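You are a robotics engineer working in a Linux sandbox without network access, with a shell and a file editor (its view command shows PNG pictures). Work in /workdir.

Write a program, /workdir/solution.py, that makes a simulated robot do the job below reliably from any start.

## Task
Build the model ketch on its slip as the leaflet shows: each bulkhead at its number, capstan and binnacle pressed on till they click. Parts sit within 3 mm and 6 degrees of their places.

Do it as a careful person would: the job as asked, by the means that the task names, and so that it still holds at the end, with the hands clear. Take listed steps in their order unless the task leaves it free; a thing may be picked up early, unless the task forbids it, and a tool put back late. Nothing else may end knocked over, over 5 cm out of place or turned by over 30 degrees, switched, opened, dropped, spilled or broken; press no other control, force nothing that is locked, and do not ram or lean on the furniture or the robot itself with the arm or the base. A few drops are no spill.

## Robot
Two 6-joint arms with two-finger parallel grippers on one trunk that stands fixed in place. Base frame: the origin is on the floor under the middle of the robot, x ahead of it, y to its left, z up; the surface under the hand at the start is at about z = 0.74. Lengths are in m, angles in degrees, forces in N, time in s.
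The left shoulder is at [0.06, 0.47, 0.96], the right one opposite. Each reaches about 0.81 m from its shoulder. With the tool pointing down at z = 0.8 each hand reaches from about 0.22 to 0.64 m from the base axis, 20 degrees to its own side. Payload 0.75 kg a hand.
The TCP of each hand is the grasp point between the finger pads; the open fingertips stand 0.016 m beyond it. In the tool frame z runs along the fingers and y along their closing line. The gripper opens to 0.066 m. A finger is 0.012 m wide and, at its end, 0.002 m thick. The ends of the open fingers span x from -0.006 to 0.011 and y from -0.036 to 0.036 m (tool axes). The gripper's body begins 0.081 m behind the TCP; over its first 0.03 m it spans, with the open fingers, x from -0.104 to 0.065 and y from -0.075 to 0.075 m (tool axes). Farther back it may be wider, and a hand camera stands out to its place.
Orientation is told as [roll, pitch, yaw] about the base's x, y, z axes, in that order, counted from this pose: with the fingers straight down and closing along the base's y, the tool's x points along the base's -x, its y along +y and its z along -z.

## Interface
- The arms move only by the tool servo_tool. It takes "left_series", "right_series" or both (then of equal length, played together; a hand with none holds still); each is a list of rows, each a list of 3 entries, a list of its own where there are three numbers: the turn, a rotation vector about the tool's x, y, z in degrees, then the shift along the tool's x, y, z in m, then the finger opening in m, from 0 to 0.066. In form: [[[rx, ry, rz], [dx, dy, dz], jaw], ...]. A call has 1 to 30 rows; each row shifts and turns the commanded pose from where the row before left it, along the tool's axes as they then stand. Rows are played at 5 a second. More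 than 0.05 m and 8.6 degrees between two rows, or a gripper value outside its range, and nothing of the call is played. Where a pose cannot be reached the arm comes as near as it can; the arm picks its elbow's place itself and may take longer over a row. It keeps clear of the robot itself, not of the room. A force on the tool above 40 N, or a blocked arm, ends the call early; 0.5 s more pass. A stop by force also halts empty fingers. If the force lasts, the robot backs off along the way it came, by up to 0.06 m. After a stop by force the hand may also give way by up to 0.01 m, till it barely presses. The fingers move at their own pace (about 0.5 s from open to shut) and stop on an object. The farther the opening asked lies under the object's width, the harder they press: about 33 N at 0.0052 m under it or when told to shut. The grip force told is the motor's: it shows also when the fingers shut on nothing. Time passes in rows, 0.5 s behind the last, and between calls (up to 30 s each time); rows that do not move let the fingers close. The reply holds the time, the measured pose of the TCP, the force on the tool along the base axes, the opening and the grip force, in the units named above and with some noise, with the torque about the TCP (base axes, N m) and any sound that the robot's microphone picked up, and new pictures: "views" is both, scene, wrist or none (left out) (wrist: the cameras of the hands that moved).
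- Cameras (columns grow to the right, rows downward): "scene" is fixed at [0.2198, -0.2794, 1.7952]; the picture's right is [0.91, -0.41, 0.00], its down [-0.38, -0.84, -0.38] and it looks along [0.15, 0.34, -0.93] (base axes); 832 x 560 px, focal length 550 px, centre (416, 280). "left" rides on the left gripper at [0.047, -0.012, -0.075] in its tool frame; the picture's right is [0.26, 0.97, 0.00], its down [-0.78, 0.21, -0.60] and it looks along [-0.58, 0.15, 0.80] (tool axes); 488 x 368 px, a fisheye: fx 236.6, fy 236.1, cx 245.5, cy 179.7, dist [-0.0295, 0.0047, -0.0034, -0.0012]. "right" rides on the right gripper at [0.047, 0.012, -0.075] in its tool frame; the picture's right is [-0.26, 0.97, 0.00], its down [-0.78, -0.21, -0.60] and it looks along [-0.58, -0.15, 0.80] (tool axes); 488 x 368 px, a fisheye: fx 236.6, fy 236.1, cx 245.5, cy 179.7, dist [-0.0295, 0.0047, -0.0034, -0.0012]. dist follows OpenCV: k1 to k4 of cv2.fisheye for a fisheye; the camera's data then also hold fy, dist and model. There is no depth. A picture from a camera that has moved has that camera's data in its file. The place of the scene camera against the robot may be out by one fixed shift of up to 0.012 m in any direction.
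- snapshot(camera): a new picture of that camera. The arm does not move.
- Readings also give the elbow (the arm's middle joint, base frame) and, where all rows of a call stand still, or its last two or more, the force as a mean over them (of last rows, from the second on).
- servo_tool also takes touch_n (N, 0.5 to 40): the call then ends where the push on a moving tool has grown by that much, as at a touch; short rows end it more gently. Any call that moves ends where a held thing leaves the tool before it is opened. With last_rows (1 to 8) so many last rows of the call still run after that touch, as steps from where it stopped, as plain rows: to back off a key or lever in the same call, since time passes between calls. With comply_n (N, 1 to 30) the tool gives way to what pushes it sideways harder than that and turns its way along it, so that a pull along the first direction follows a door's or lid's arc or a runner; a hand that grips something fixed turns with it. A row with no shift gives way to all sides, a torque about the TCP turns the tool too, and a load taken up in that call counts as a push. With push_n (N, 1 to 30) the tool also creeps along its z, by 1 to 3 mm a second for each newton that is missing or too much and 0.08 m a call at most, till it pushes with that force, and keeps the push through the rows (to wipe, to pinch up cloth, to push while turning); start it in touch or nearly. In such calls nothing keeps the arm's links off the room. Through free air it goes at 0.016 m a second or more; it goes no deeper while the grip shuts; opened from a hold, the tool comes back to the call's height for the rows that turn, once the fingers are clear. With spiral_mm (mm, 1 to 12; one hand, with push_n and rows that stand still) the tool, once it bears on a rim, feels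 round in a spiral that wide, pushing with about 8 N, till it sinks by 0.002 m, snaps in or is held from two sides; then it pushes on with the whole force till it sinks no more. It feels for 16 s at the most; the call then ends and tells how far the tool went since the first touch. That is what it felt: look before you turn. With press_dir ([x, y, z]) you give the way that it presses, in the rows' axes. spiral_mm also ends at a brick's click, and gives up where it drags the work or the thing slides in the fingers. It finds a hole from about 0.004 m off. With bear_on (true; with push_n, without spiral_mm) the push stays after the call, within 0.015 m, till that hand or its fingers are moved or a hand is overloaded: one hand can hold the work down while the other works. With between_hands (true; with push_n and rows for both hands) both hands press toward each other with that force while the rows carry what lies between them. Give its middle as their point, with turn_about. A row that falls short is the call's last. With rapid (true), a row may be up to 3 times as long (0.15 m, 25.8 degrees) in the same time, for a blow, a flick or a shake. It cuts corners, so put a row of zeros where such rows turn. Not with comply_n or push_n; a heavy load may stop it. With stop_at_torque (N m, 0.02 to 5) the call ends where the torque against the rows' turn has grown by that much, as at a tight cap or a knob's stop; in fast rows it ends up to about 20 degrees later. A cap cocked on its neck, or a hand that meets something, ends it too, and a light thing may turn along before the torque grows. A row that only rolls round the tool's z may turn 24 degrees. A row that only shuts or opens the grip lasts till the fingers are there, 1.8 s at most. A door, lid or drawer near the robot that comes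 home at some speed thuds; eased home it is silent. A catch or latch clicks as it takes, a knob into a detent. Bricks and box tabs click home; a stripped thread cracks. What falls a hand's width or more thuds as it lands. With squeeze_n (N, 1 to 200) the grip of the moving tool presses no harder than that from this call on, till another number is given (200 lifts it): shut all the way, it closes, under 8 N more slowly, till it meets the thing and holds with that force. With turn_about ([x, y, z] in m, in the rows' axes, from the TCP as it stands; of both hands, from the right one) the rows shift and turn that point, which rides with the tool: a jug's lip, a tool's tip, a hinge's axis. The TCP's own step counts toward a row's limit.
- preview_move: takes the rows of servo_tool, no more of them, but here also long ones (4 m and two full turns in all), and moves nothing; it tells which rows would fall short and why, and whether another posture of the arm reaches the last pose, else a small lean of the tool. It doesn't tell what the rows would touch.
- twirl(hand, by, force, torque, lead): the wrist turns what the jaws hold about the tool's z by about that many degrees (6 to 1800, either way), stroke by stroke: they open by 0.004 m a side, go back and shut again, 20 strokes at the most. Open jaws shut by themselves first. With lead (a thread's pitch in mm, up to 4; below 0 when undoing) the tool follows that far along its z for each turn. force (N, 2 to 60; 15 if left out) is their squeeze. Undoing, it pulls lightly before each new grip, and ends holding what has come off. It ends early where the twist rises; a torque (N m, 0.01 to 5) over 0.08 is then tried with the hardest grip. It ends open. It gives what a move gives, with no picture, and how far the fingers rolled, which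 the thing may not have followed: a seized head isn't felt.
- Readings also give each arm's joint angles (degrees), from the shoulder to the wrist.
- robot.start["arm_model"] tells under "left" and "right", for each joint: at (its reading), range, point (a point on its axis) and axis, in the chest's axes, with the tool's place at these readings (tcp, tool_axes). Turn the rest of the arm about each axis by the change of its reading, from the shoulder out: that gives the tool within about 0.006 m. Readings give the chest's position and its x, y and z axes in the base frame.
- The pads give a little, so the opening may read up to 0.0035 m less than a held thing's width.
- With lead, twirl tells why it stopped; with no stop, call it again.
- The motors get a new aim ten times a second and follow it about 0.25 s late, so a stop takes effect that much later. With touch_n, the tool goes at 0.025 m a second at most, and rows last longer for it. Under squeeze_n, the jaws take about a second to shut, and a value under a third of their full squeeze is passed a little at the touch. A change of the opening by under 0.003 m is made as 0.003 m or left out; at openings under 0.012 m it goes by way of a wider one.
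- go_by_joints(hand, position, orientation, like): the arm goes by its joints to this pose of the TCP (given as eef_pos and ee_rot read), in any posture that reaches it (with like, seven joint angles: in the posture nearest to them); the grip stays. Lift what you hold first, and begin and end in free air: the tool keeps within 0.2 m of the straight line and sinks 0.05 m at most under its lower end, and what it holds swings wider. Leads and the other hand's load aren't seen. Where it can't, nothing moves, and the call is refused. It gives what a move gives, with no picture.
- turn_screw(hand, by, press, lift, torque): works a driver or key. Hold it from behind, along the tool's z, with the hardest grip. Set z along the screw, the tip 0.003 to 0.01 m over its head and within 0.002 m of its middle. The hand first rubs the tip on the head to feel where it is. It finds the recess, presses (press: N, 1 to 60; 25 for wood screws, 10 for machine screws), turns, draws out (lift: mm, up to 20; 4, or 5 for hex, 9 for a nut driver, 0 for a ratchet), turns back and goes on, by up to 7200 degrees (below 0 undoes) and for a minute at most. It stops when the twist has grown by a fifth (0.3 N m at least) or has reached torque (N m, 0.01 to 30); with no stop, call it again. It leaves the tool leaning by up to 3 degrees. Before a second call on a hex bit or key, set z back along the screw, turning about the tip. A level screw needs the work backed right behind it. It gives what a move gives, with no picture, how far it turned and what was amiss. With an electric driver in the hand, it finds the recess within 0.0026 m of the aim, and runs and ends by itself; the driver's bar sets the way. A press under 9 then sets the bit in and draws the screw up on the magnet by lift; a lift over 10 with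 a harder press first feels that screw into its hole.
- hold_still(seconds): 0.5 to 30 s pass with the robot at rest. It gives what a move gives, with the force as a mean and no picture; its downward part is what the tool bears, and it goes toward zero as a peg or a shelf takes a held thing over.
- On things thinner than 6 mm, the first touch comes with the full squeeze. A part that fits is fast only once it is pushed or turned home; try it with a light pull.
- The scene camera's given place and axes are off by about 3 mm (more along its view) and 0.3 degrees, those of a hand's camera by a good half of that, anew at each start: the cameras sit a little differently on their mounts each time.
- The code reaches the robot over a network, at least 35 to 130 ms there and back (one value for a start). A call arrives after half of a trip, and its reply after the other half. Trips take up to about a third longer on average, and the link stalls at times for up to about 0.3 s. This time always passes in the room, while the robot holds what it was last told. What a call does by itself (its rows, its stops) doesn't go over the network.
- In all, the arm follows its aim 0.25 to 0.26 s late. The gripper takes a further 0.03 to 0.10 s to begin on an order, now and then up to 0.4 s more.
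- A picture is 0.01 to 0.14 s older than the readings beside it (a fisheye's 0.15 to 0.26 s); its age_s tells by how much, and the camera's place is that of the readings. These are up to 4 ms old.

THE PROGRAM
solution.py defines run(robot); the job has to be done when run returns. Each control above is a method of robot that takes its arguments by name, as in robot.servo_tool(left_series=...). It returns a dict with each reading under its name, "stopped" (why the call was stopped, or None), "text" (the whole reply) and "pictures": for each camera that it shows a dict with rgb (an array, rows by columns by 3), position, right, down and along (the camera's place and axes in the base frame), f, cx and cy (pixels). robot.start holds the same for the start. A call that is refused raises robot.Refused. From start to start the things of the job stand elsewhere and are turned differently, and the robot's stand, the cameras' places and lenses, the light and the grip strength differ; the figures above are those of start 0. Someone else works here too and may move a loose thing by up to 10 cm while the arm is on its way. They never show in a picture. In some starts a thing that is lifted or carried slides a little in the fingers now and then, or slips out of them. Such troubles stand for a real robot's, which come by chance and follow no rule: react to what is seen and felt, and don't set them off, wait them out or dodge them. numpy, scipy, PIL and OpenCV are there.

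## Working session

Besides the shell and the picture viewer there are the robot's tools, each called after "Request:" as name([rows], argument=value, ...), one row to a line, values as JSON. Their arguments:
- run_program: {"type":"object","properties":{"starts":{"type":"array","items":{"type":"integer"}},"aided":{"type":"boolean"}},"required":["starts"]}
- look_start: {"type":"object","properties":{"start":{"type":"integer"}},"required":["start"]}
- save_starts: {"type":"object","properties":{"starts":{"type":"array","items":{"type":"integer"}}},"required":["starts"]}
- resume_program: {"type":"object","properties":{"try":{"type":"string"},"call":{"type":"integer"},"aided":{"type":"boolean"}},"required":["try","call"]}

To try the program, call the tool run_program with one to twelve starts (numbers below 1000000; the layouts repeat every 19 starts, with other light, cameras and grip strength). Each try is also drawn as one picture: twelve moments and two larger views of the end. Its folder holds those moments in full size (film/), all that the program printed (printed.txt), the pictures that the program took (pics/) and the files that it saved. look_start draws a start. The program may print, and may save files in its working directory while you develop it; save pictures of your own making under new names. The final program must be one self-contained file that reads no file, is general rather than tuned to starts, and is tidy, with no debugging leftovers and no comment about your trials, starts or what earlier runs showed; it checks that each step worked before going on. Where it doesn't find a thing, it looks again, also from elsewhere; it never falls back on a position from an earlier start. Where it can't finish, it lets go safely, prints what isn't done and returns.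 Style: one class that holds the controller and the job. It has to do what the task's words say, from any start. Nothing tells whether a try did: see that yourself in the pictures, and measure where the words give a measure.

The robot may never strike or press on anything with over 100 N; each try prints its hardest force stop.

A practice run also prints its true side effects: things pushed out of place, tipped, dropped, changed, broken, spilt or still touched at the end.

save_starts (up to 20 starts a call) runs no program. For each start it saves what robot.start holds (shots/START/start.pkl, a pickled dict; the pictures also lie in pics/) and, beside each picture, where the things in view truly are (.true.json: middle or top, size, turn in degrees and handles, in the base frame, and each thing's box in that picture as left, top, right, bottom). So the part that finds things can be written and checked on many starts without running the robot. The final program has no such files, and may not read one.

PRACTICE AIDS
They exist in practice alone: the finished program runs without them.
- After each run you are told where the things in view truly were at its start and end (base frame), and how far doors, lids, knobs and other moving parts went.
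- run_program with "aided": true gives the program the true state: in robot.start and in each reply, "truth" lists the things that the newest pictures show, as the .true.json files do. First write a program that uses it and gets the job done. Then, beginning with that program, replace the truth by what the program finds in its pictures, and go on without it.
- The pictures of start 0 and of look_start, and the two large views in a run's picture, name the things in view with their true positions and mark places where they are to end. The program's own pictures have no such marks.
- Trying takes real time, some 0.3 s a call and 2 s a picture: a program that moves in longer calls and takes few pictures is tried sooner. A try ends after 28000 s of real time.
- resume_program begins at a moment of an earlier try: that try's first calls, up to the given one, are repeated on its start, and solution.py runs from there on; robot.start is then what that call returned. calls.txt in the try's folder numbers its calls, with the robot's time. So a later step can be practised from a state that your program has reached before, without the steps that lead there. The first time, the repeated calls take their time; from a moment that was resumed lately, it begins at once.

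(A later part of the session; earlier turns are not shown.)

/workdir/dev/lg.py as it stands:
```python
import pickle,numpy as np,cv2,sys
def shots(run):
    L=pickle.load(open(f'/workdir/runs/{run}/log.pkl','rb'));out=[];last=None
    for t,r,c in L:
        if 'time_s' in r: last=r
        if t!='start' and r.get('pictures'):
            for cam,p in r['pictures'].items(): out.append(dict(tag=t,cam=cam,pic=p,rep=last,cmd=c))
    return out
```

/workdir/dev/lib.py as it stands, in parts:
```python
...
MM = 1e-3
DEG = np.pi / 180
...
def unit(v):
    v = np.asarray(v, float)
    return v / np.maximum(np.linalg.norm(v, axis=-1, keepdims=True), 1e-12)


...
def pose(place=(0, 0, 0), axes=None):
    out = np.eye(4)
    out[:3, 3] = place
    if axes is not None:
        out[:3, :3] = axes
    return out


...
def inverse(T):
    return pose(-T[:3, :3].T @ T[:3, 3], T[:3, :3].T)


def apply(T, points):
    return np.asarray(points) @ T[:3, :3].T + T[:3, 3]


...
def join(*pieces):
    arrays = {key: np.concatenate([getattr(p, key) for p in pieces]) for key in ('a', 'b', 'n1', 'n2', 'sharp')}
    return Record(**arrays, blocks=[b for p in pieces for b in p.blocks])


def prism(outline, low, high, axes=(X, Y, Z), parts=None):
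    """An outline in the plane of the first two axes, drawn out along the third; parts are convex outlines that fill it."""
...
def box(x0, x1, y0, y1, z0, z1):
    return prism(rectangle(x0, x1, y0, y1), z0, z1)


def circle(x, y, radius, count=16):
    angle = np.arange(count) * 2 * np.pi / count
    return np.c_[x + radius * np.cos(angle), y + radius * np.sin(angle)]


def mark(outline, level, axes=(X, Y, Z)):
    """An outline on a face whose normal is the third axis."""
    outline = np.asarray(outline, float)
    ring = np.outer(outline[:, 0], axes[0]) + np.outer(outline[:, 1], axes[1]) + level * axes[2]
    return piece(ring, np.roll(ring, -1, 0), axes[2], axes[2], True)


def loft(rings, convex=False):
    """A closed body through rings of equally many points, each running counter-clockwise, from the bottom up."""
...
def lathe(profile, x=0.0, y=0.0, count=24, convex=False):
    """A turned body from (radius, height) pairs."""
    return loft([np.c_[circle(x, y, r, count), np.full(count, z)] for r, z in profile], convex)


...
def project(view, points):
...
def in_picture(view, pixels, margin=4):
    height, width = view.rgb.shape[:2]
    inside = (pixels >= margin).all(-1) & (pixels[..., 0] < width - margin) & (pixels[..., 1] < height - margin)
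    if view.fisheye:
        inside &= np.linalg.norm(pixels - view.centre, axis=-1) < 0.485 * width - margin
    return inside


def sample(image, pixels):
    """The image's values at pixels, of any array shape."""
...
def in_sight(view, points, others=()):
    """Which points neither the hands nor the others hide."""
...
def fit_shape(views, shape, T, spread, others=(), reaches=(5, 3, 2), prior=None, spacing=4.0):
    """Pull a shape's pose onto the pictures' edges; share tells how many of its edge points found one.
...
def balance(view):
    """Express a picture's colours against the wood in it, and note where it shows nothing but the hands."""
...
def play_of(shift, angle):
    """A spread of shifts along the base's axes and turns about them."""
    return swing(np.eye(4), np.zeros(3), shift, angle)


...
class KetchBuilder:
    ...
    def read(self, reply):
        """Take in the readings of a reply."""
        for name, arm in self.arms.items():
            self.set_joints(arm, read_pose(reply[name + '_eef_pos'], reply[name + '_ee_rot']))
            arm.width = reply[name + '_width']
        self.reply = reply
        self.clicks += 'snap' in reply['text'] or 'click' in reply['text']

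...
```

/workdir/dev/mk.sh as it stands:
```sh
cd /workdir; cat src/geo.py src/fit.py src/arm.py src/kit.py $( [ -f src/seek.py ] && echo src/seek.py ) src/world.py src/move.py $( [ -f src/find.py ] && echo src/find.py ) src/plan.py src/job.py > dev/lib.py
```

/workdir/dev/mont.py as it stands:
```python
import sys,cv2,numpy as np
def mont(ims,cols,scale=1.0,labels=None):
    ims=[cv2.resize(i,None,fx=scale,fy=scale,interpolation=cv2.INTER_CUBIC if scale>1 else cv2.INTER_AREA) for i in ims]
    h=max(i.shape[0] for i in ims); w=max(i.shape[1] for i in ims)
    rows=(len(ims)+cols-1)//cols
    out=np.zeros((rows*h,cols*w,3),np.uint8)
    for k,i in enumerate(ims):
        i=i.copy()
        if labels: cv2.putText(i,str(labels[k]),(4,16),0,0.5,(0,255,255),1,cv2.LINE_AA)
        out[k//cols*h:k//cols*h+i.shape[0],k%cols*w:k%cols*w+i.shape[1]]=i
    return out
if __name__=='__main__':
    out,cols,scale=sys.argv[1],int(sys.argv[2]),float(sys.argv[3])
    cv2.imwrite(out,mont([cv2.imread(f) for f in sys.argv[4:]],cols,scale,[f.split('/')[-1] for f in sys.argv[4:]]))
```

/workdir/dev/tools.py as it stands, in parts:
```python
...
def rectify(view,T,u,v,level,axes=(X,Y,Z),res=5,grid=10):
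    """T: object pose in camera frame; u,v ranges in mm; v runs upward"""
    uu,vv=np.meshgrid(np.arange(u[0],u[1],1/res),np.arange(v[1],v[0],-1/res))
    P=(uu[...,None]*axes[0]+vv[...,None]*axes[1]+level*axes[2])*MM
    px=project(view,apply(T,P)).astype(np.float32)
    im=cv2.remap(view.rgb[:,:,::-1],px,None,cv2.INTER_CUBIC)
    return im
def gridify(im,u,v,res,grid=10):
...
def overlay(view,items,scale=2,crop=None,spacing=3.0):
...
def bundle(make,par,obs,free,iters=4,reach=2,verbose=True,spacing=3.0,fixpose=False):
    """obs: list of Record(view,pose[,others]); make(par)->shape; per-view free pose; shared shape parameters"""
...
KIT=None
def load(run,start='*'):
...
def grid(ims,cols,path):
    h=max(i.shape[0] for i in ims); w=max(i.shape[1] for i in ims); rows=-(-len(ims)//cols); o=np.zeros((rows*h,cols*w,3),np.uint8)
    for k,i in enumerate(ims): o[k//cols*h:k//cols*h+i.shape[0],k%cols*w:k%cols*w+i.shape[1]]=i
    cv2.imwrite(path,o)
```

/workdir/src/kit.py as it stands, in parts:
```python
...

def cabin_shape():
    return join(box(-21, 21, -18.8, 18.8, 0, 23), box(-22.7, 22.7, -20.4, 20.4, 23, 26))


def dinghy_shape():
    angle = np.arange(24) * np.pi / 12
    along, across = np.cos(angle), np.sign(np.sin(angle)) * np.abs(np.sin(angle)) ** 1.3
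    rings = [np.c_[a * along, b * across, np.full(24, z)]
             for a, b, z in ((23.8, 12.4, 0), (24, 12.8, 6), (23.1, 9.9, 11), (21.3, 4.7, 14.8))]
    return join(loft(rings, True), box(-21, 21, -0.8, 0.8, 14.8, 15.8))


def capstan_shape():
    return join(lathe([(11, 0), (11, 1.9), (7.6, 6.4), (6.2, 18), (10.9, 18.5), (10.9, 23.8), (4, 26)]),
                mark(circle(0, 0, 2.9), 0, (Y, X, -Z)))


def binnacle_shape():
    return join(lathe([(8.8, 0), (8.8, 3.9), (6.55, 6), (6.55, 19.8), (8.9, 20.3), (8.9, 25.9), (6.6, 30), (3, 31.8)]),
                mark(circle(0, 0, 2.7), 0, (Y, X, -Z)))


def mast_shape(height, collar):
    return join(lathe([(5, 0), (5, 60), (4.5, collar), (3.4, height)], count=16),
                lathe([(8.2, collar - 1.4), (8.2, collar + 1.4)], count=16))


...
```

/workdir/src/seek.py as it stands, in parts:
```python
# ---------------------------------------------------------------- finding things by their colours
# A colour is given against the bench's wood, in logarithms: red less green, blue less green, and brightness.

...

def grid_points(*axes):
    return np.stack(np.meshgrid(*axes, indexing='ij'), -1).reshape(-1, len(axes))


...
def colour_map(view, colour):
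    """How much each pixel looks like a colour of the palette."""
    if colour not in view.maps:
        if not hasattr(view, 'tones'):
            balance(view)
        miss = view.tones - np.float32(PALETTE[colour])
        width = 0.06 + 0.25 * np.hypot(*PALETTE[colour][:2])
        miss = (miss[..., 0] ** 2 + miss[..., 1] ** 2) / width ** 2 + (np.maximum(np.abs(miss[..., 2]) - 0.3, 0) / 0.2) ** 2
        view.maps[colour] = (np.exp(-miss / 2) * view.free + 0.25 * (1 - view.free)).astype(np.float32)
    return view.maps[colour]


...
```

View /workdir/v/a.png

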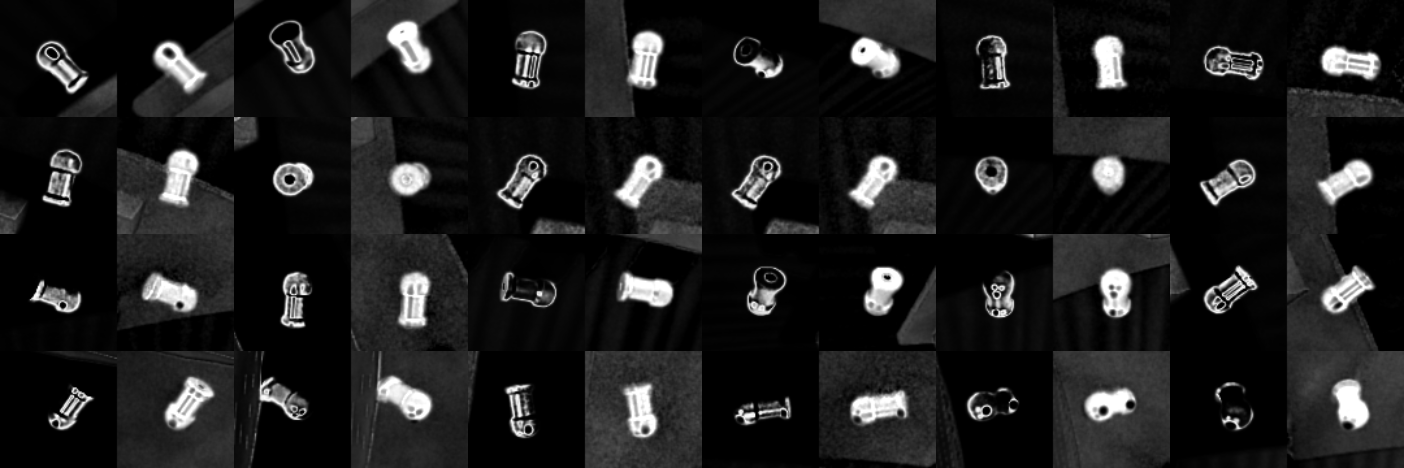

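```bash
cd /workdir && cat > dev/t3.py <<'EOF'
import sys; sys.path[:0]=['/workdir/dev']
from tools import *
import tools, collections
np.set_printoptions(precision=2,floatmode='fixed',sign=' ')
P={}
for n in('capstan','binnacle','cabin','dinghy'): P|=pickle.load(open(f'/tmp/{n}.pkl','rb'))
S=collections.defaultdict(list)
for s in (1,2,3,5,6,8,10,11,13,14,16,19):
    V=load(16,s); K=tools.KIT
    for v in V:
        balance(v); poses=dict(V[-1].poses); poses|={n:P[n,s] for n in('capstan','binnacle','cabin','dinghy')}
        if v.cam!='scene': poses|={n:T for n,T in v.poses.items() if n not in('capstan','binnacle','cabin','dinghy')}
        if s in(1,2,5,6,11,19): del poses['binnacle']
        for n,T in poses.items():
            if v.cam!='scene' and np.linalg.norm(T[:3,3]-v.pose[:3,3])>.3: continue
            for c in K[n]['coats']:
                p=apply(T,c.points); px=project(v,p); ok=in_picture(v,px)&(np.sum((c.normals@T[:3,:3].T)*unit(v.pose[:3,3]-p),1)>.5)
                ok&=in_sight(v,p,[(K[m]['shape'],Q) for m,Q in poses.items() if m!='bench'])
                if ok.any(): S[c.colour,n[:4],v.cam=='scene'].append(sample(v.tones,px[ok]))
for k in sorted(S):
    a=np.concatenate(S[k]); q=np.percentile(a,[8,50,92],axis=0); print('%-9s %s %-5s %5d'%(k[0],k[1],'scene' if k[2] else 'hand',len(a)),q[:,0],q[:,1],q[:,2])
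EOF
python3 dev/t3.py
```

```text
blue      bulk hand     88 [-0.82 -0.71 -0.32] [ 0.42  0.55  0.61] [-0.39 -0.22 -0.07]
blue      bulk scene    51 [-0.73 -0.59 -0.29] [ 0.32  0.54  0.59] [-0.91 -0.23 -0.10]
blue      slip hand    174 [-0.80 -0.61 -0.39] [ 0.46  0.55  0.61] [-0.56 -0.35 -0.10]
blue      slip scene   131 [-0.76 -0.47 -0.17] [ 0.37  0.52  0.60] [-0.61 -0.33  0.10]
brass     binn hand    469 [-0.04  0.12  0.20] [-1.02 -0.77 -0.35] [-1.26 -0.65 -0.05]
brass     binn scene   119 [-0.12  0.07  0.14] [-0.80 -0.50 -0.10] [-1.05 -0.50 -0.00]
brown     slip hand    360 [ 0.15  0.20  0.24] [-0.15 -0.09 -0.02] [-0.47 -0.31 -0.08]
brown     slip scene   448 [ 0.18  0.21  0.25] [-0.14 -0.09 -0.05] [-0.55 -0.37 -0.18]
green     bulk hand    209 [-0.78 -0.58 -0.15] [-0.36 -0.26  0.17] [-0.83 -0.47  0.17]
green     bulk scene    50 [-0.76 -0.65 -0.26] [-0.29 -0.24 -0.13] [-0.79 -0.53 -0.42]
green     slip hand    190 [-0.81 -0.66 -0.20] [-0.37 -0.30  0.14] [-0.74 -0.55  0.21]
green     slip scene   129 [-0.79 -0.52 -0.22] [-0.35 -0.26  0.01] [-0.84 -0.53  0.00]
iron      caps hand   1422 [-0.17 -0.09  0.01] [ 0.03  0.20  0.28] [-1.64 -1.00 -0.60]
iron      caps scene   172 [-0.24 -0.11 -0.01] [ 0.06  0.21  0.28] [-1.16 -0.77 -0.31]
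mahogany  cabi hand    222 [-0.03  0.27  0.37] [-0.30 -0.13  0.04] [-1.75 -1.35 -0.79]
mahogany  cabi scene     4 [ 0.05  0.12  0.20] [-0.27 -0.07  0.03] [-1.33 -1.22 -1.15]
mahogany  deck hand    288 [ 0.07  0.28  0.37] [-0.23 -0.04  0.06] [-1.18 -0.74 -0.37]
mahogany  deck scene   132 [ 0.11  0.23  0.29] [-0.07  0.06  0.10] [-0.71 -0.60 -0.30]
mat       boar hand   1440 [-0.48 -0.40 -0.16] [ 0.00  0.08  0.12] [-0.82 -0.57 -0.31]
mat       boar scene   559 [-0.45 -0.38 -0.10] [ 0.02  0.08  0.11] [-0.65 -0.49 -0.24]
mat       rack hand    660 [-0.47 -0.39 -0.15] [-0.00  0.06  0.09] [-0.75 -0.55 -0.24]
mat       rack scene   612 [-0.47 -0.38 -0.13] [-0.01  0.05  0.09] [-0.89 -0.68 -0.46]
orange    bulk hand    231 [ 0.29  0.35  0.40] [-0.57 -0.45 -0.33] [-1.24 -0.53 -0.21]
orange    bulk scene    51 [ 0.10  0.27  0.34] [-0.45 -0.33 -0.15] [-1.02 -0.31 -0.15]
orange    slip hand    172 [ 0.30  0.34  0.38] [-0.58 -0.44 -0.31] [-0.55 -0.24 -0.13]
orange    slip scene   123 [ 0.28  0.34  0.39] [-0.54 -0.42 -0.24] [-0.62 -0.37 -0.15]
purple    bulk hand    162 [ 0.02  0.16  0.23] [ 0.20  0.58  0.83] [-0.85 -0.42 -0.09]
purple    bulk scene    51 [-0.05  0.11  0.15] [ 0.35  0.70  0.80] [-0.75 -0.27 -0.20]
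purple    slip hand    135 [-0.04  0.17  0.20] [ 0.40  0.73  0.84] [-0.59 -0.36  0.15]
purple    slip scene   127 [-0.02  0.17  0.21] [ 0.40  0.64  0.84] [-0.64 -0.38  0.14]
red       bulk hand    102 [ 0.46  0.77  0.87] [ 0.01  0.11  0.15] [-0.66 -0.42 -0.32]
red       bulk scene    51 [ 0.21  0.62  0.79] [ 0.03  0.14  0.16] [-0.87 -0.47 -0.37]
red       slip hand    140 [ 0.51  0.80  0.89] [ 0.06  0.13  0.19] [-0.72 -0.38 -0.13]
red       slip scene   127 [ 0.37  0.73  0.88] [-0.01  0.11  0.18] [-0.70 -0.45 -0.06]
spar      shor hand     53 [ 0.03  0.19  0.27] [-0.34 -0.22  0.08] [-0.92 -0.41 -0.09]
spar      shor scene     5 [ 0.00  0.10  0.16] [-0.25 -0.14  0.04] [-0.50 -0.01  0.11]
spar      tall hand     30 [-0.05  0.13  0.16] [-0.23 -0.18  0.15] [-0.35 -0.09  0.22]
spar      tall scene    12 [-0.01  0.08  0.15] [-0.37 -0.13  0.05] [-0.27  0.04  0.14]
white     bulk hand    230 [-0.13 -0.10 -0.07] [ 0.13  0.19  0.22] [-0.53  0.13  0.42]
white     bulk scene    51 [-0.20 -0.11 -0.06] [ 0.06  0.21  0.23] [-0.74  0.27  0.39]
white     cabi hand   1841 [-0.12 -0.10 -0.06] [ 0.14  0.19  0.23] [ 0.15  0.35  0.48]
white     cabi scene   473 [-0.13 -0.11 -0.08] [ 0.18  0.20  0.22] [ 0.26  0.40  0.57]
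white     ding hand   1162 [-0.13 -0.10 -0.05] [ 0.13  0.19  0.25] [-0.40  0.13  0.43]
white     ding scene   262 [-0.16 -0.11 -0.07] [ 0.16  0.20  0.23] [-0.10  0.25  0.46]
white     shor hand     28 [-0.11 -0.06  0.15] [-0.32  0.13  0.19] [-0.67 -0.07  0.31]
white     shor scene    39 [-0.13 -0.04  0.03] [ 0.04  0.13  0.19] [-0.07  0.15  0.50]
white     slip hand    107 [-0.12 -0.10 -0.06] [ 0.16  0.19  0.22] [ 0.05  0.28  0.41]
white     slip scene   130 [-0.11 -0.10 -0.04] [ 0.16  0.20  0.22] [-0.11  0.15  0.39]
white     tall hand     15 [-0.08 -0.04  0.07] [-0.02  0.09  0.21] [-0.47 -0.24  0.24]
white     tall scene    27 [-0.08 -0.02  0.09] [-0.15  0.09  0.16] [-0.34  0.19  0.44]
wood      boar hand    262 [ 0.07  0.10  0.16] [-0.29 -0.20 -0.14] [-0.49 -0.30 -0.11]
wood      boar scene   107 [ 0.06  0.09  0.12] [-0.22 -0.17 -0.12] [-0.37 -0.20 -0.03]
wood      bulk hand    345 [ 0.00  0.04  0.09] [-0.19 -0.12 -0.05] [-0.73 -0.41  0.01]
wood      bulk scene    11 [ 0.05  0.07  0.26] [-0.15 -0.03  0.00] [-0.91 -0.49 -0.27]
wood      deck hand   1070 [ 0.02  0.06  0.10] [-0.20 -0.14 -0.08] [-0.40 -0.03  0.13]
wood      deck scene   575 [ 0.02  0.05  0.08] [-0.16 -0.11 -0.07] [-0.10  0.07  0.19]
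wood      rack hand    150 [ 0.01  0.07  0.14] [-0.23 -0.14  0.02] [-1.28 -0.63 -0.28]
wood      rack scene   102 [-0.03  0.04  0.11] [-0.20 -0.13 -0.02] [-1.08 -0.69 -0.30]
yellow    bulk hand     85 [ 0.01  0.06  0.10] [-1.10 -0.75 -0.43] [-1.29 -0.74 -0.01]
yellow    bulk scene    51 [-0.04  0.00  0.04] [-0.84 -0.63 -0.36] [-0.61 -0.10  0.01]
yellow    slip hand    189 [-0.00  0.02  0.04] [-0.99 -0.82 -0.64] [-0.48 -0.22 -0.07]
yellow    slip scene   124 [ 0.00  0.03  0.07] [-0.93 -0.72 -0.45] [-0.56 -0.30 -0.05]
```

```bash
cd /workdir && python3 - <<'EOF'
s=open('src/seek.py').read()
a=s.index("# A colour is given"); b=s.index("def grid_points")
s=s[:a]+'''# A colour is given against the bench's wood, in logarithms, by its ranges of red less green, blue less green and brightness.

PALETTE = {'wood': ((0.0, 0.14), (-0.28, -0.06), (-1.0, 0.2)), 'mat': ((-0.5, -0.3), (0.0, 0.13), (-1.0, -0.2)),
           'brown': ((0.16, 0.26), (-0.15, -0.02), (-0.7, 0.0)), 'mahogany': ((0.18, 0.4), (-0.28, 0.1), (-1.7, -0.55)),
           'iron': ((-0.18, 0.0), (0.1, 0.3), (-1.8, -0.55)), 'brass': ((-0.25, 0.3), (-1.2, -0.42), (-1.5, 0.3)),
           'spar': ((0.12, 0.27), (-0.38, -0.19), (-0.9, 0.1)), 'white': ((-0.14, -0.05), (0.14, 0.25), (-0.25, 0.7)),
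           'red': ((0.5, 0.95), (0.0, 0.2), (-1.1, 0.0)), 'orange': ((0.27, 0.42), (-0.62, -0.33), (-1.2, 0.0)),
           'yellow': ((-0.04, 0.1), (-1.15, -0.5), (-1.2, 0.1)), 'green': ((-0.85, -0.45), (-0.4, -0.18), (-1.1, -0.2)),
           'blue': ((-0.85, -0.4), (0.42, 0.65), (-1.0, 0.1)), 'purple': ((0.05, 0.25), (0.5, 0.9), (-1.0, 0.0))}


'''+s[b:]
a=s.index("        miss = view.tones - np.float32"); b=s.index("    return view.maps[colour]")
s=s[:a]+'''        miss = (view.tones - np.clip(view.tones, *np.float32(PALETTE[colour]).T)) / np.float32((0.05, 0.05, 0.15))
        view.maps[colour] = np.exp(-np.sum(miss ** 2, 2) / 2) * view.free + 0.25 * (1 - view.free)
'''+s[b:]
open('src/seek.py','w').write(s)
EOF
sh dev/mk.sh; python3 dev/t2.py capstan binnacle | cut -c1-150
```

```text
1 capstan share 0.57/136 score 0.78 [1.1 2.9 0.4] tilt 1 true 0 yaw 138 -122.0 0.7s 0.53/0 0.53/0 0.39/179 0.37/179
2 capstan share 0.70/162 score 0.73 [ 2.1 -0.2 -1. ] tilt 90 true 90 yaw -6 -5.0 0.7s 0.66/0 0.65/0 0.51/179 0.51/180
3 capstan share 0.74/139 score 0.87 [-0.   1.7 -0.2] tilt 0 true 0 yaw 46 167.0 0.7s 0.69/0 0.70/0 0.69/0 0.54/179
5 capstan share 0.75/157 score 0.73 [-1.3 -1.7 -0.8] tilt 89 true 90 yaw 1 1.0 0.7s 0.70/0 0.70/0 0.68/0 0.58/179
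6 capstan share 0.72/137 score 0.77 [2.5 0.2 0.1] tilt 1 true 0 yaw -87 -91.0 0.7s 0.67/0 0.65/0 0.50/180 0.47/180
8 capstan share 0.73/160 score 0.76 [-2.1 -0.5 -0.8] tilt 89 true 90 yaw -168 12.0 0.7s 0.69/0 0.66/0 0.65/0 0.55/179
10 capstan share 0.80/134 score 0.79 [-2.5 -1.2  0.4] tilt 0 true 0 yaw -44 138.0 0.7s 0.74/0 0.73/0 0.59/180 0.55/180
11 capstan share 0.82/157 score 0.70 [ 2.2  1.5 -0.6] tilt 90 true 90 yaw -11 169.0 0.7s 0.77/0 0.75/0 0.62/179 0.57/178
13 capstan share 0.76/134 score 0.76 [ 1.5 -0.1 -0.3] tilt 1 true 0 yaw -90 -77.0 0.7s 0.70/0 0.68/0 0.67/1 0.54/180
14 capstan share 0.69/165 score 0.74 [5.4 2.7 0.8] tilt 89 true 90 yaw -14 -14.0 0.7s 0.65/0 0.56/180 0.41/8 0.41/83
16 capstan share 0.71/163 score 0.70 [-0.9  2.1 -0.3] tilt 89 true 90 yaw -7 174.0 0.7s 0.67/0 0.67/0 0.57/180 0.57/180
19 capstan share 0.61/138 score 0.81 [1.8 2.4 0.1] tilt 3 true 0 yaw 113 -90.0 0.7s 0.57/0 0.54/2 0.44/14 0.42/178
1 binnacle share 0.60/133 score 0.77 [3.2 4.1 0.6] tilt 123 true 125 yaw 9 -92.0 0.7s 0.56/0 0.44/178 0.41/23 0.38/39
2 binnacle share 0.53/133 score 0.76 [ 1.1  0.  -1.1] tilt 79 true 90 yaw 71 -15.0 0.7s 0.49/0 0.48/166 0.49/112 0.42/43
3 binnacle share 0.87/102 score 0.78 [-1.5  2.1 -0.2] tilt 89 true 88 yaw 90 -86.0 0.7s 0.79/0 0.50/23 0.51/30 0.46/35
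5 binnacle share 0.74/89 score 0.89 [-1.2 -0.3  0.1] tilt 130 true 126 yaw 5 -79.0 0.7s 0.67/0 0.64/0 0.51/173 0.50/173
6 binnacle share 0.74/105 score 0.88 [ 4.1  4.5 -3.1] tilt 125 true 126 yaw -38 -61.0 0.7s 0.68/0 0.62/21 0.48/146 0.43/36
8 binnacle share 0.63/113 score 0.84 [-2.   1.  -3.5] tilt 125 true 112 yaw 30 -70.0 0.7s 0.58/0 0.49/165 0.44/29 0.45/93
10 binnacle share 0.62/144 score 0.73 [-2.5 -1.   0.4] tilt 90 true 90 yaw 55 -34.0 0.7s 0.58/0 0.44/27 0.38/160 0.37/158
11 binnacle share 0.64/161 score 0.77 [1.1 1.2 0.1] tilt 89 true 88 yaw 89 -86.0 0.7s 0.60/0 0.50/21 0.46/178 0.45/178
13 binnacle share 0.62/114 score 0.75 [ 2.2  0.1 -0.4] tilt 66 true 65 yaw -164 -74.0 0.7s 0.57/0 0.45/171 0.43/17 0.48/96
14 binnacle share 0.62/138 score 0.75 [4.8 5.  0.3] tilt 93 true 90 yaw -8 -179.0 0.7s 0.58/0 0.52/56 0.43/53 0.43/27
16 binnacle share 0.68/104 score 0.68 [-1.1  2.2  0.6] tilt 89 true 90 yaw -69 -157.0 0.7s 0.62/0 0.49/167 0.48/18 0.36/29
19 binnacle share 0.58/98 score 0.71 [2.8 2.8 0.7] tilt 7 true 0 yaw 62 -90.0 0.7s 0.53/0 0.47/172 0.48/26 0.44/78
```

```bash
cd /workdir && cat > /tmp/a.py <<'EOF'
import sys; sys.path[:0]=['/workdir/dev']
from tools import *
ims=[]
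for name,H in(('capstan',26),('binnacle',32)):
    P=pickle.load(open(f'/tmp/{name}.pkl','rb')); C=[]
    for s in (1,2,3,5,6,8,10,11,13,14,16,19):
        for v in load(16,s):
            if getattr(v,'target','')==name:
                T=P[name,s]; d=unit(apply(inverse(T),v.pose[:3,3])-Z*H/2*MM); C.append((abs(d[2]),len(C),v,T,d))
    for _,_,v,T,d in sorted(C)[:4]:
        u=unit(np.cross(Z,d)); im=rectify(v,T,(-16,16),(-4,36),0,(u,Z,np.cross(u,Z)),12); im=np.clip((im/255.)**.6*255,0,255)
        ims.append(gridify(im,(-16,16),(-4,36),12,5)); print(name,d[2])
grid(ims,4,'v/a.png')
EOF
python3 /tmp/a.py
```

```text
capstan 0.44572523161836036
capstan 0.6110338095204793
capstan 0.6240414904254781
capstan -0.6241114379343993
binnacle 0.010537250172384088
binnacle -0.036426065620200954
binnacle 0.08828432820286586
binnacle -0.09525103628759865
```

View /workdir/v/a.png

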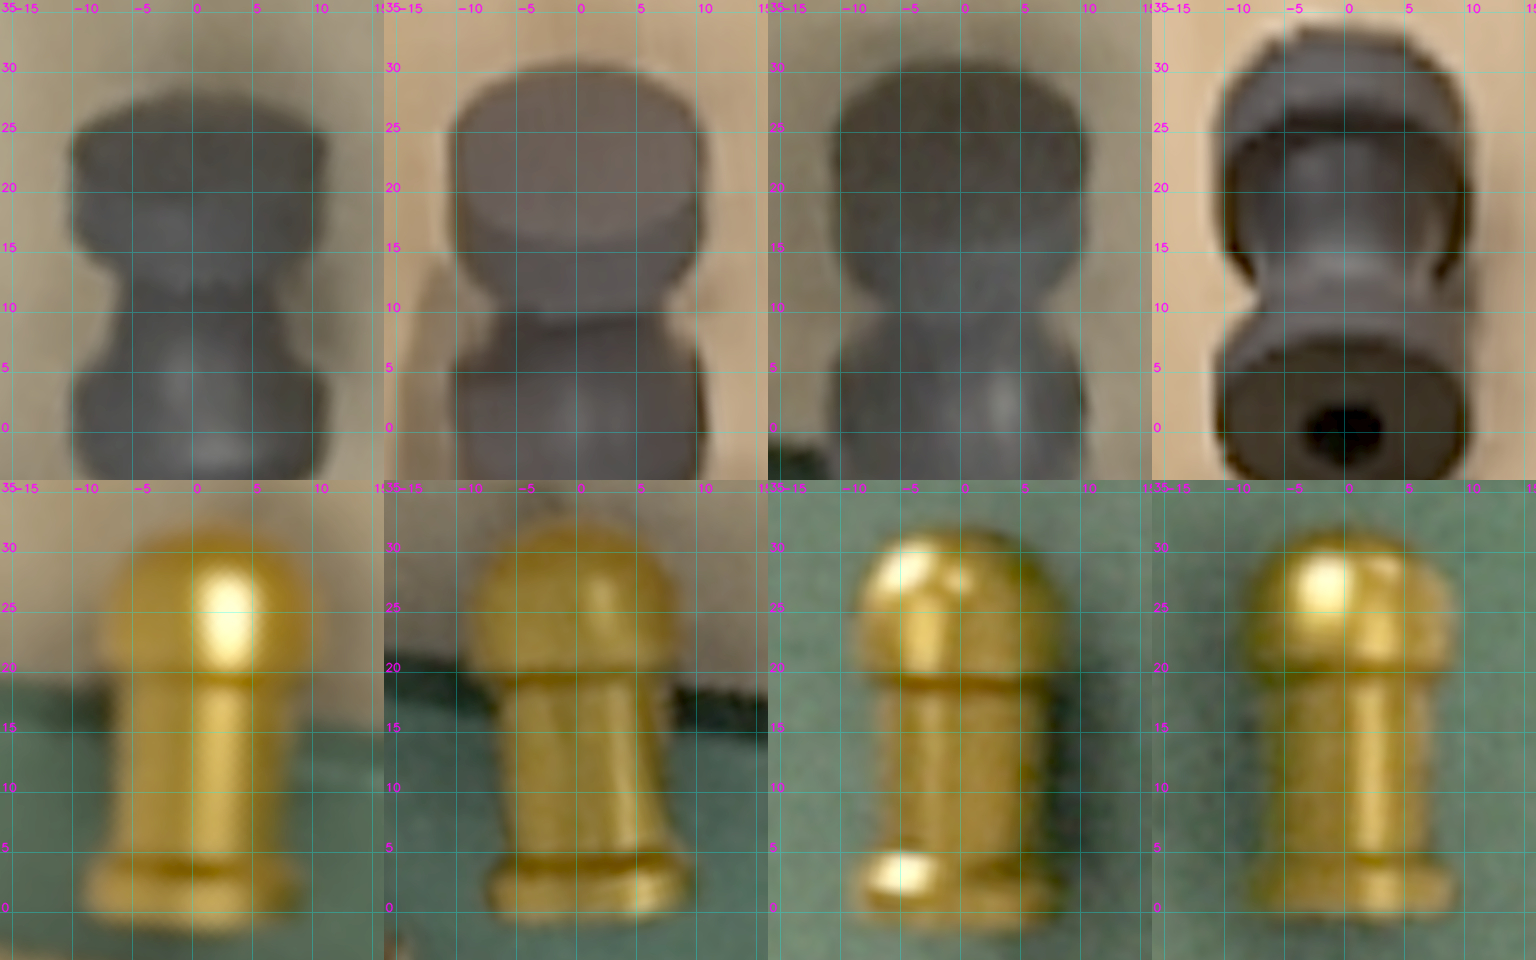

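```bash
cd /workdir && cat > dev/c20.py <<'EOF'
import sys; sys.path[:0]=['/workdir/dev']
from tools import *
import tools
def cap(p): return join(lathe([(11,0),(11,p['z1']),(p['r2'],p['z2']),(p['r3'],12),(p['r4'],p['z4']),(p['r5'],p['z4']+.01),(p['r5'],p['z6']),(5.5,p['z7']),(.5,26)]),mark(circle(0,0,p['h']),0,(Y,X,-Z)))
def binn(p): return join(lathe([(9,0),(9,p['z1']),(p['r2'],p['z1']+.01),(p['r3'],p['z4']),(p['r5'],p['z4']+.01),(p['r6'],24),(p['r7'],28),(p['r8'],30.8),(.5,p['z9'])]),mark(circle(0,0,p['h']),0,(Y,X,-Z)))
def cab(p):
    ys=np.linspace(-1,1,7); arch=[(p['b']*y,p['e']+p['c']*(1-y*y)) for y in ys]
    holes=[mark(circle(x,p['pz'],p['pr'],10),p['w'],(X,Z,f)) for x in(-p['px'],0,p['px']) for f in(Y,-Y)]
    return join(box(-p['l'],p['l'],-p['w'],p['w'],0,p['h']),prism([(p['b'],p['h']),(-p['b'],p['h'])]+arch,-p['a'],p['a'],(Y,Z,X)),*holes)
def din(p):
    angle=np.arange(24)*np.pi/12; along,across=np.cos(angle),np.sign(np.sin(angle))*np.abs(np.sin(angle))**p['ex']
    rings=[np.c_[a*along,b*across,np.full(24,z)] for a,b,z in((p['a0'],p['b0'],0),(p['a1'],p['b1'],p['z1']),(p['a2'],p['b2'],7),(p['a3'],p['b3'],11),(p['a4'],p['b4'],p['z4']))]
    return join(loft(rings,True),box(-p['k'],p['k'],-p['kw'],p['kw'],p['z4'],p['kz']))
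M={'capstan':(cap,dict(z1=3,r2=7.6,z2=6.4,r3=6.5,r4=7,z4=19,r5=11,z6=24,z7=25.5,h=3.1),()),
'binnacle':(binn,dict(z1=3.5,r2=6.8,r3=6.6,z4=20,r5=8.5,r6=9,r7=7.7,r8=4.5,z9=32,h=2.7),()),
'cabin':(cab,dict(l=21,w=18.8,h=22,a=22.7,b=20.4,e=23.3,c=2.7,pz=12,pr=3.3,px=12),('a',)),
'dinghy':(din,dict(ex=1.3,a0=23.8,b0=12.4,a1=24,b1=12.8,z1=3,a2=24,b2=12.4,a3=23.1,b3=9.9,a4=21.3,b4=4.7,z4=14.8,k=21,kw=.8,kz=15.8),('a1',))}
for name in sys.argv[1:]:
    make,par,fix=M[name]; P=pickle.load(open(f'/tmp/{name}.pkl','rb')); obs=[]
    for s in (1,2,3,5,6,8,10,11,13,14,16,19):
        if (name,s) in(('binnacle',2),('binnacle',8),('dinghy',19)): continue
        for v in load(16,s):
            if getattr(v,'target','')==name: obs.append(Record(view=v,pose=P[name,s],prior=P[name,s],sigma=np.r_[[1*MM]*3,[2*DEG]*3]))
    for reach in(3,2,2): bundle(make,par,obs,[k for k in par if k not in fix],4,reach,reach==2,2.0)
    sh=make(par); ims=[]; sc=[]
    for o in obs:
        c=project(o.view,apply(o.pose,Z*.012)); ims.append(overlay(o.view,[(sh,o.pose)],3,(c[0]-42,c[1]-42,c[0]+42,c[1]+42)))
        sc.append([fit_shape([o.view],x,o.pose,play_of(MM,2*DEG),spacing=2.5).share for x in(sh,tools.KIT[name]['shape'])])
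    print(name,np.mean(sc,0),np.min(sc,0)); grid(ims[:12],6,f'v/{name}.png')
EOF
python3 dev/c20.py capstan binnacle & python3 dev/c20.py cabin dinghy > /tmp/o2; wait; cat /tmp/o2; python3 -c "
import cv2,numpy as np
I=[cv2.imread('v/%s.png'%n) for n in('cabin','dinghy')]; w=min(i.shape[1] for i in I)
cv2.imwrite('v/c.png',np.vstack([i[:,:w] for i in I]))"
```

```text
rms 0.182 n 1798 z1=3.72(0.07) r2=7.22(0.23) z2=7.15(0.35) r3=7.76(0.17) r4=7.17(0.07) z4=17.99(0.05) r5=10.89(0.02) z6=23.98(0.05) z7=25.50(0.90) h=3.46(0.05)
rms 0.183 n 1809 z1=3.72(0.07) r2=7.45(0.22) z2=6.99(0.32) r3=7.75(0.13) r4=7.18(0.07) z4=17.99(0.05) r5=10.89(0.02) z6=23.98(0.05) z7=25.50(0.90) h=3.45(0.06)
capstan [0.808 0.755] [0.647 0.619]
rms 0.251 n 1072 z1=3.03(0.04) r2=6.61(0.06) r3=6.81(0.06) z4=20.29(0.05) r5=8.89(0.05) r6=8.93(0.05) r7=7.63(0.06) r8=5.07(0.10) z9=32.11(0.12) h=2.41(0.05)
rms 0.247 n 1079 z1=3.03(0.04) r2=6.61(0.06) r3=6.81(0.05) z4=20.29(0.05) r5=8.88(0.05) r6=8.92(0.05) r7=7.61(0.06) r8=5.12(0.10) z9=32.13(0.12) h=2.41(0.05)
binnacle [0.747 0.751] [0.61  0.627]
rms 0.207 n 2545 l=21.06(0.02) w=19.03(0.03) h=22.53(0.06) b=20.61(0.04) e=23.97(0.06) c=2.50(0.06) pz=12.33(0.09) pr=2.70(0.06) px=11.91(0.11)
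rms 0.203 n 2653 l=21.08(0.02) w=19.03(0.03) h=22.52(0.06) b=20.62(0.04) e=23.96(0.06) c=2.50(0.06) pz=12.68(0.08) pr=2.88(0.04) px=11.95(0.08)
cabin [0.748 0.627] [0.294 0.471]
rms 0.152 n 2653 ex=1.34(0.01) a0=23.38(0.08) b0=12.15(0.04) b1=12.58(0.03) z1=3.11(0.25) a2=23.59(0.09) b2=12.41(0.02) a3=22.87(0.09) b3=10.35(0.08) a4=20.99(0.24) b4=4.24(0.38) z4=15.85(0.16) k=20.88(0.14) kw=0.88(0.01) kz=15.90(0.17)
rms 0.147 n 2631 ex=1.34(0.01) a0=23.36(0.08) b0=12.13(0.04) b1=12.55(0.03) z1=2.96(0.26) a2=23.57(0.09) b2=12.43(0.02) a3=22.88(0.09) b3=10.40(0.07) a4=21.02(0.27) b4=4.45(0.32) z4=15.91(0.20) k=20.79(0.35) kw=0.88(0.01) kz=15.98(0.20)
dinghy [0.962 0.941] [0.91  0.873]
```

View /workdir/v/c.png

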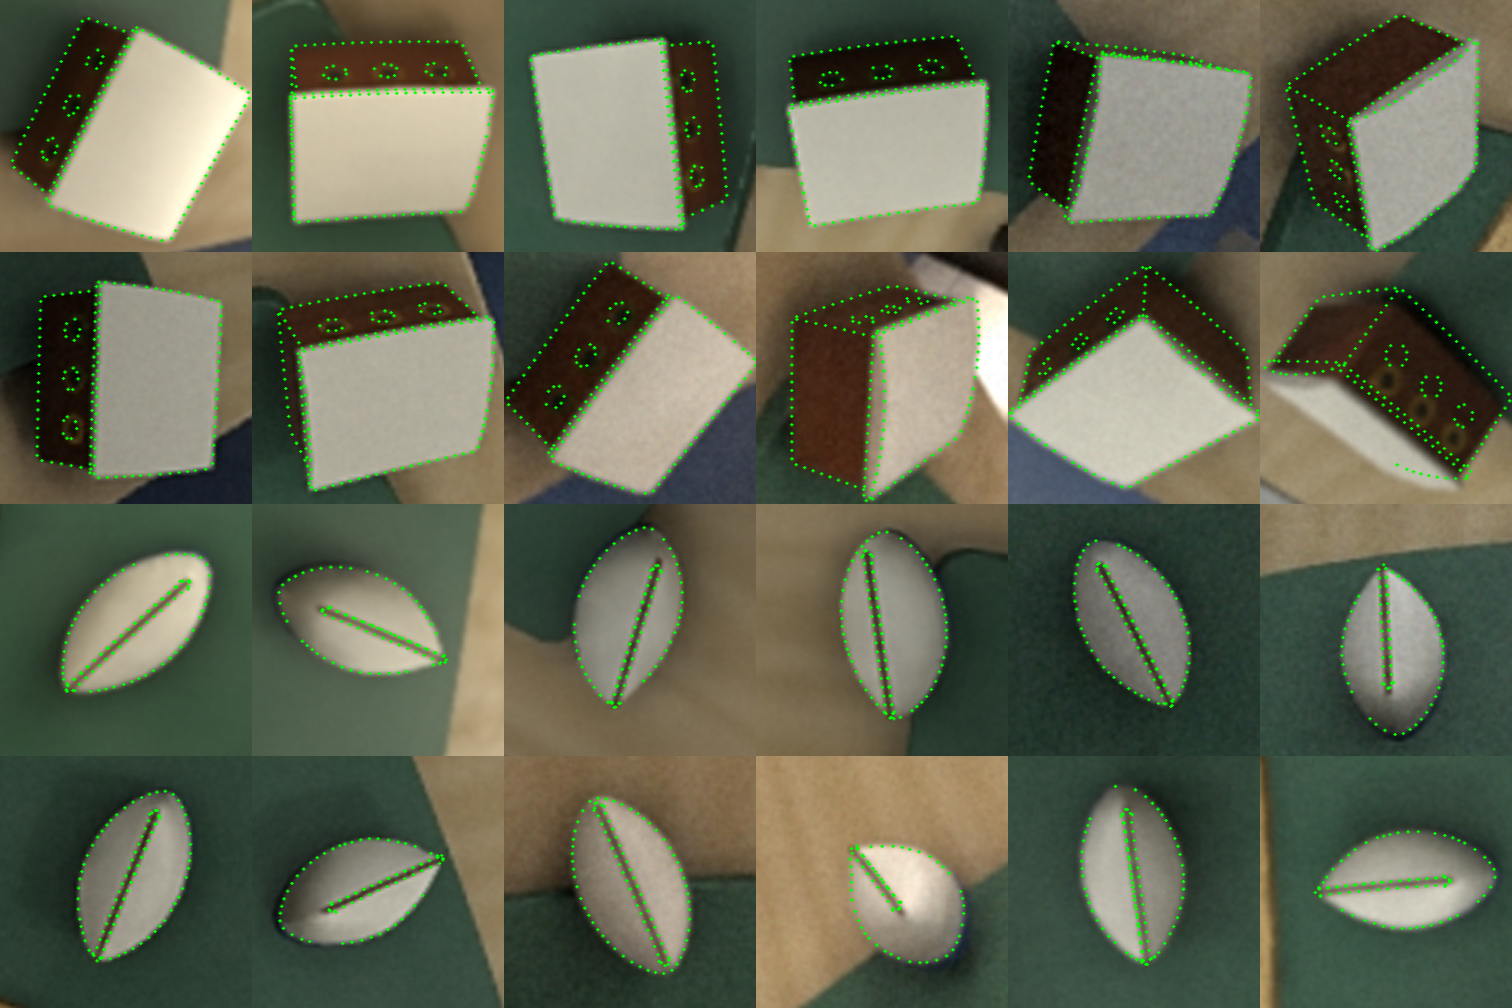

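```bash
cd /workdir && grep see runs/016_start8/steps.txt | cut -c1-70; for s in 1 2 3 5 6 10 11 13 14 16 19; do grep see runs/016_start$s/steps.txt | tail -n +5 | awk '{printf "%s%s ", ($6=="BAD"?"!":""), $7}'; echo; done
python3 - <<'EOF'
s=open('/workdir/src/kit.py').read()
a=s.index("def cabin_shape"); b=s.index("def mast_shape")
s=s[:a]+'''def cabin_shape():
    roof = [(20.6, 22.5), (-20.6, 22.5)] + [(20.6 * y, 26.4 - 2.5 * y * y) for y in np.linspace(-1, 1, 7)]
    portholes = [mark(circle(x, 12.7, 2.9, 10), 19, (X, Z, face)) for x in (-12, 0, 12) for face in (Y, -Y)]
    return join(box(-21, 21, -19, 19, 0, 22.5), prism(roof, -22.7, 22.7, (Y, Z, X)), *portholes)


def dinghy_shape():
    angle = np.arange(24) * np.pi / 12
    along, across = np.cos(angle), np.sign(np.sin(angle)) * np.abs(np.sin(angle)) ** 1.34
    rings = [np.c_[a * along, b * across, np.full(24, z)]
             for a, b, z in ((23.4, 12.1, 0), (24, 12.55, 3), (23.6, 12.4, 7), (22.9, 10.4, 11), (21, 4.4, 15.6))]
    return join(loft(rings, True), box(-20.8, 20.8, -0.9, 0.9, 15.6, 16))


def capstan_shape():
    profile = [(11, 0), (11, 3.7), (7.6, 7), (7.2, 18), (10.9, 18.01), (10.9, 24), (5.5, 25.5), (0.5, 26)]
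    return join(lathe(profile), mark(circle(0, 0, 3.4), 0, (Y, X, -Z)))


def binnacle_shape():
    profile = [(9, 0), (9, 3), (6.7, 3.01), (6.7, 20.2), (8.9, 20.21), (8.9, 24), (7.6, 28), (5.1, 30.8), (0.5, 32.1)]
    return join(lathe(profile), mark(circle(0, 0, 2.5), 0, (Y, X, -Z)))


'''+s[b:]
open('/workdir/src/kit.py','w').write(s)
EOF
sh dev/mk.sh;  python3 dev/t2.py capstan binnacle | cut -c1-150
```

```text
[5]    see scene slip 0.90/260 ok 12.0mm 0.1deg
[5]    see scene rack 0.86/182 ok 1.1mm 0.2deg
[5]    see scene board 0.93/127 ok 2.1mm 0.0deg
[5]    see scene bench 0.80/560 ok 2.7mm 0.0deg
[7]    see right slip 0.76/459 ok 5.9mm 1.2deg
[10]    see right slip 0.79/350 ok 4.8mm 0.8deg
[12]    see right board 0.87/52 ok 2.0mm 0.3deg
[14]    see right board 0.85/14 BAD 0.9mm 0.1deg
[16]    see right board 0.77/101 ok 1.3mm 0.2deg
[18]    see right board 0.86/108 ok 3.6mm 0.3deg
[20]    see right board 0.65/113 ok 0.3mm 0.0deg
[22]    see right board 0.80/92 ok 0.9mm 0.2deg
[24]    see right board 0.72/142 ok 1.1mm 0.2deg
[27]    see right board 0.80/167 ok 1.2mm 0.2deg
[29]    see left rack 0.76/495 ok 1.5mm 1.0deg
[31]    see left rack 0.76/346 ok 7.7mm 0.5deg
1.0mm 1.0mm 2.9mm 3.7mm 2.1mm 1.3mm 0.8mm 1.9mm 1.6mm 2.6mm 1.6mm 3.9mm 
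0.3mm 5.0mm 2.6mm 1.4mm 0.4mm 0.8mm 1.1mm 1.9mm 0.9mm 0.5mm 2.1mm 1.3mm 
0.8mm 1.2mm 2.1mm 3.7mm 1.4mm 1.3mm 0.8mm 0.3mm 1.0mm 0.2mm 0.7mm 1.3mm 
0.9mm 0.6mm 6.1mm 2.3mm 0.4mm 0.7mm 0.1mm 1.6mm 0.2mm 2.0mm 5.1mm 3.9mm 
0.5mm 3.8mm 4.0mm 3.4mm 0.6mm 1.6mm 0.8mm 0.3mm 0.2mm 0.2mm 2.5mm 3.1mm 
0.5mm 9.6mm 4.1mm 3.4mm 3.1mm 1.0mm 0.2mm 0.4mm 1.2mm 0.8mm 0.2mm 5.2mm 
0.8mm 1.6mm 2.3mm 0.9mm 0.9mm 2.8mm 1.0mm 1.5mm 1.5mm 0.9mm 0.3mm 5.5mm 
2.3mm 4.1mm 4.4mm 1.6mm 0.7mm 2.4mm 0.6mm 0.6mm 2.1mm 0.7mm 0.3mm 4.4mm 
1.4mm 3.0mm 1.9mm 0.5mm 1.4mm 0.6mm 1.9mm 0.4mm 0.6mm 0.6mm 0.8mm 2.7mm 
1.2mm 0.8mm 0.2mm 1.4mm 1.8mm 2.4mm 0.5mm 2.2mm 1.5mm 0.5mm 1.2mm 9.7mm 
1.4mm 2.5mm 3.5mm 4.7mm 0.9mm 0.1mm 1.7mm 0.7mm 1.5mm 0.2mm 0.3mm 8.0mm 
1 capstan share 0.53/134 score 0.79 [1.  3.1 0.4] tilt 1 true 0 yaw -22 -122.0 0.9s 0.49/0 0.46/0 0.37/180 0.36/179
2 capstan share 0.76/167 score 0.70 [ 2.2 -0.  -0.8] tilt 91 true 90 yaw 175 -5.0 0.8s 0.71/0 0.72/0 0.54/179 0.54/179
3 capstan share 0.76/139 score 0.82 [-0.2  1.7 -0.3] tilt 0 true 0 yaw -127 167.0 0.8s 0.71/0 0.69/0 0.68/0 0.52/179
5 capstan share 0.85/168 score 0.66 [-1.2 -1.6 -0.8] tilt 90 true 90 yaw 1 1.0 0.8s 0.80/0 0.79/0 0.79/0 0.79/0
6 capstan share 0.73/135 score 0.76 [ 2.6  0.2 -0.1] tilt 1 true 0 yaw -158 -91.0 0.8s 0.68/0 0.67/0 0.50/180 0.49/180
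8 capstan share 0.78/171 score 0.77 [-2.1 -0.4 -0.8] tilt 90 true 90 yaw 12 12.0 0.9s 0.74/0 0.72/0 0.69/1 0.53/180
10 capstan share 0.81/136 score 0.78 [-2.4 -1.2  0.3] tilt 1 true 0 yaw -178 138.0 0.9s 0.75/0 0.55/180 0.55/180 0.52/13
11 capstan share 0.87/161 score 0.70 [ 2.2  1.7 -0.6] tilt 90 true 90 yaw 169 169.0 0.8s 0.82/0 0.83/0 0.64/180 0.63/180
13 capstan share 0.75/136 score 0.75 [ 1.4 -0.1 -0.5] tilt 0 true 0 yaw -42 -77.0 0.8s 0.70/0 0.70/0 0.68/1 0.49/179
14 capstan share 0.45/177 score 0.67 [5.2 0.3 4.1] tilt 92 true 90 yaw -13 -14.0 0.8s 0.43/0 0.40/152 0.36/95 0.32/120
16 capstan share 0.62/162 score 0.62 [-0.7  4.3 -0.2] tilt 90 true 90 yaw 173 174.0 0.9s 0.58/0 0.45/31 0.46/179 0.41/95
19 capstan share 0.59/130 score 0.81 [1.9 2.4 0. ] tilt 3 true 0 yaw -20 -90.0 0.9s 0.55/0 0.41/7 0.42/17 0.38/179
1 binnacle share 0.52/144 score 0.76 [ 3.5  4.  -0.6] tilt 115 true 125 yaw 4 -92.0 0.8s 0.49/0 0.46/13 0.34/48 0.36/134
2 binnacle share 0.71/141 score 0.81 [ 1.1 -0.5 -0.6] tilt 90 true 90 yaw 75 -15.0 0.8s 0.67/0 0.50/13 0.37/165 0.39/25
3 binnacle share 0.82/135 score 0.79 [-1.1  2.1 -0.3] tilt 88 true 88 yaw 90 -86.0 0.8s 0.76/0 0.61/17 0.50/25 0.43/43
5 binnacle share 0.76/117 score 0.90 [-1.2 -0.7  0.2] tilt 130 true 126 yaw 22 -79.0 0.8s 0.70/0 0.62/13 0.48/172 0.46/157
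6 binnacle share 0.76/131 score 0.86 [2.4 1.4 1.2] tilt 128 true 126 yaw 154 -61.0 0.8s 0.71/0 0.67/16 0.44/169 0.45/160
8 binnacle share 0.71/104 score 0.89 [-2.   0.8 -3.4] tilt 124 true 112 yaw 25 -70.0 0.8s 0.65/0 0.46/160 0.39/170 0.42/59
10 binnacle share 0.67/145 score 0.70 [-2.3 -1.2  0.4] tilt 89 true 90 yaw 56 -34.0 0.8s 0.62/0 0.50/21 0.43/39 0.39/38
11 binnacle share 0.64/161 score 0.81 [1.3 1.7 0.2] tilt 89 true 88 yaw 91 -86.0 0.8s 0.60/0 0.49/15 0.49/35 0.43/179
13 binnacle share 0.64/123 score 0.83 [ 2.3  0.5 -0.5] tilt 66 true 65 yaw -164 -74.0 0.8s 0.60/0 0.44/16 0.47/172 0.40/45
14 binnacle share 0.65/160 score 0.75 [4.9 4.3 0.2] tilt 92 true 90 yaw -9 -179.0 0.8s 0.61/0 0.38/169 0.41/60 0.36/150
16 binnacle share 0.78/124 score 0.72 [-1.3  2.1  0.3] tilt 90 true 90 yaw -69 -157.0 0.8s 0.72/0 0.51/15 0.39/172 0.36/150
19 binnacle share 0.60/120 score 0.80 [ 2.8  1.6 -1.1] tilt 1 true 0 yaw -64 -90.0 0.8s 0.56/0 0.51/8 0.43/176 0.44/66
```

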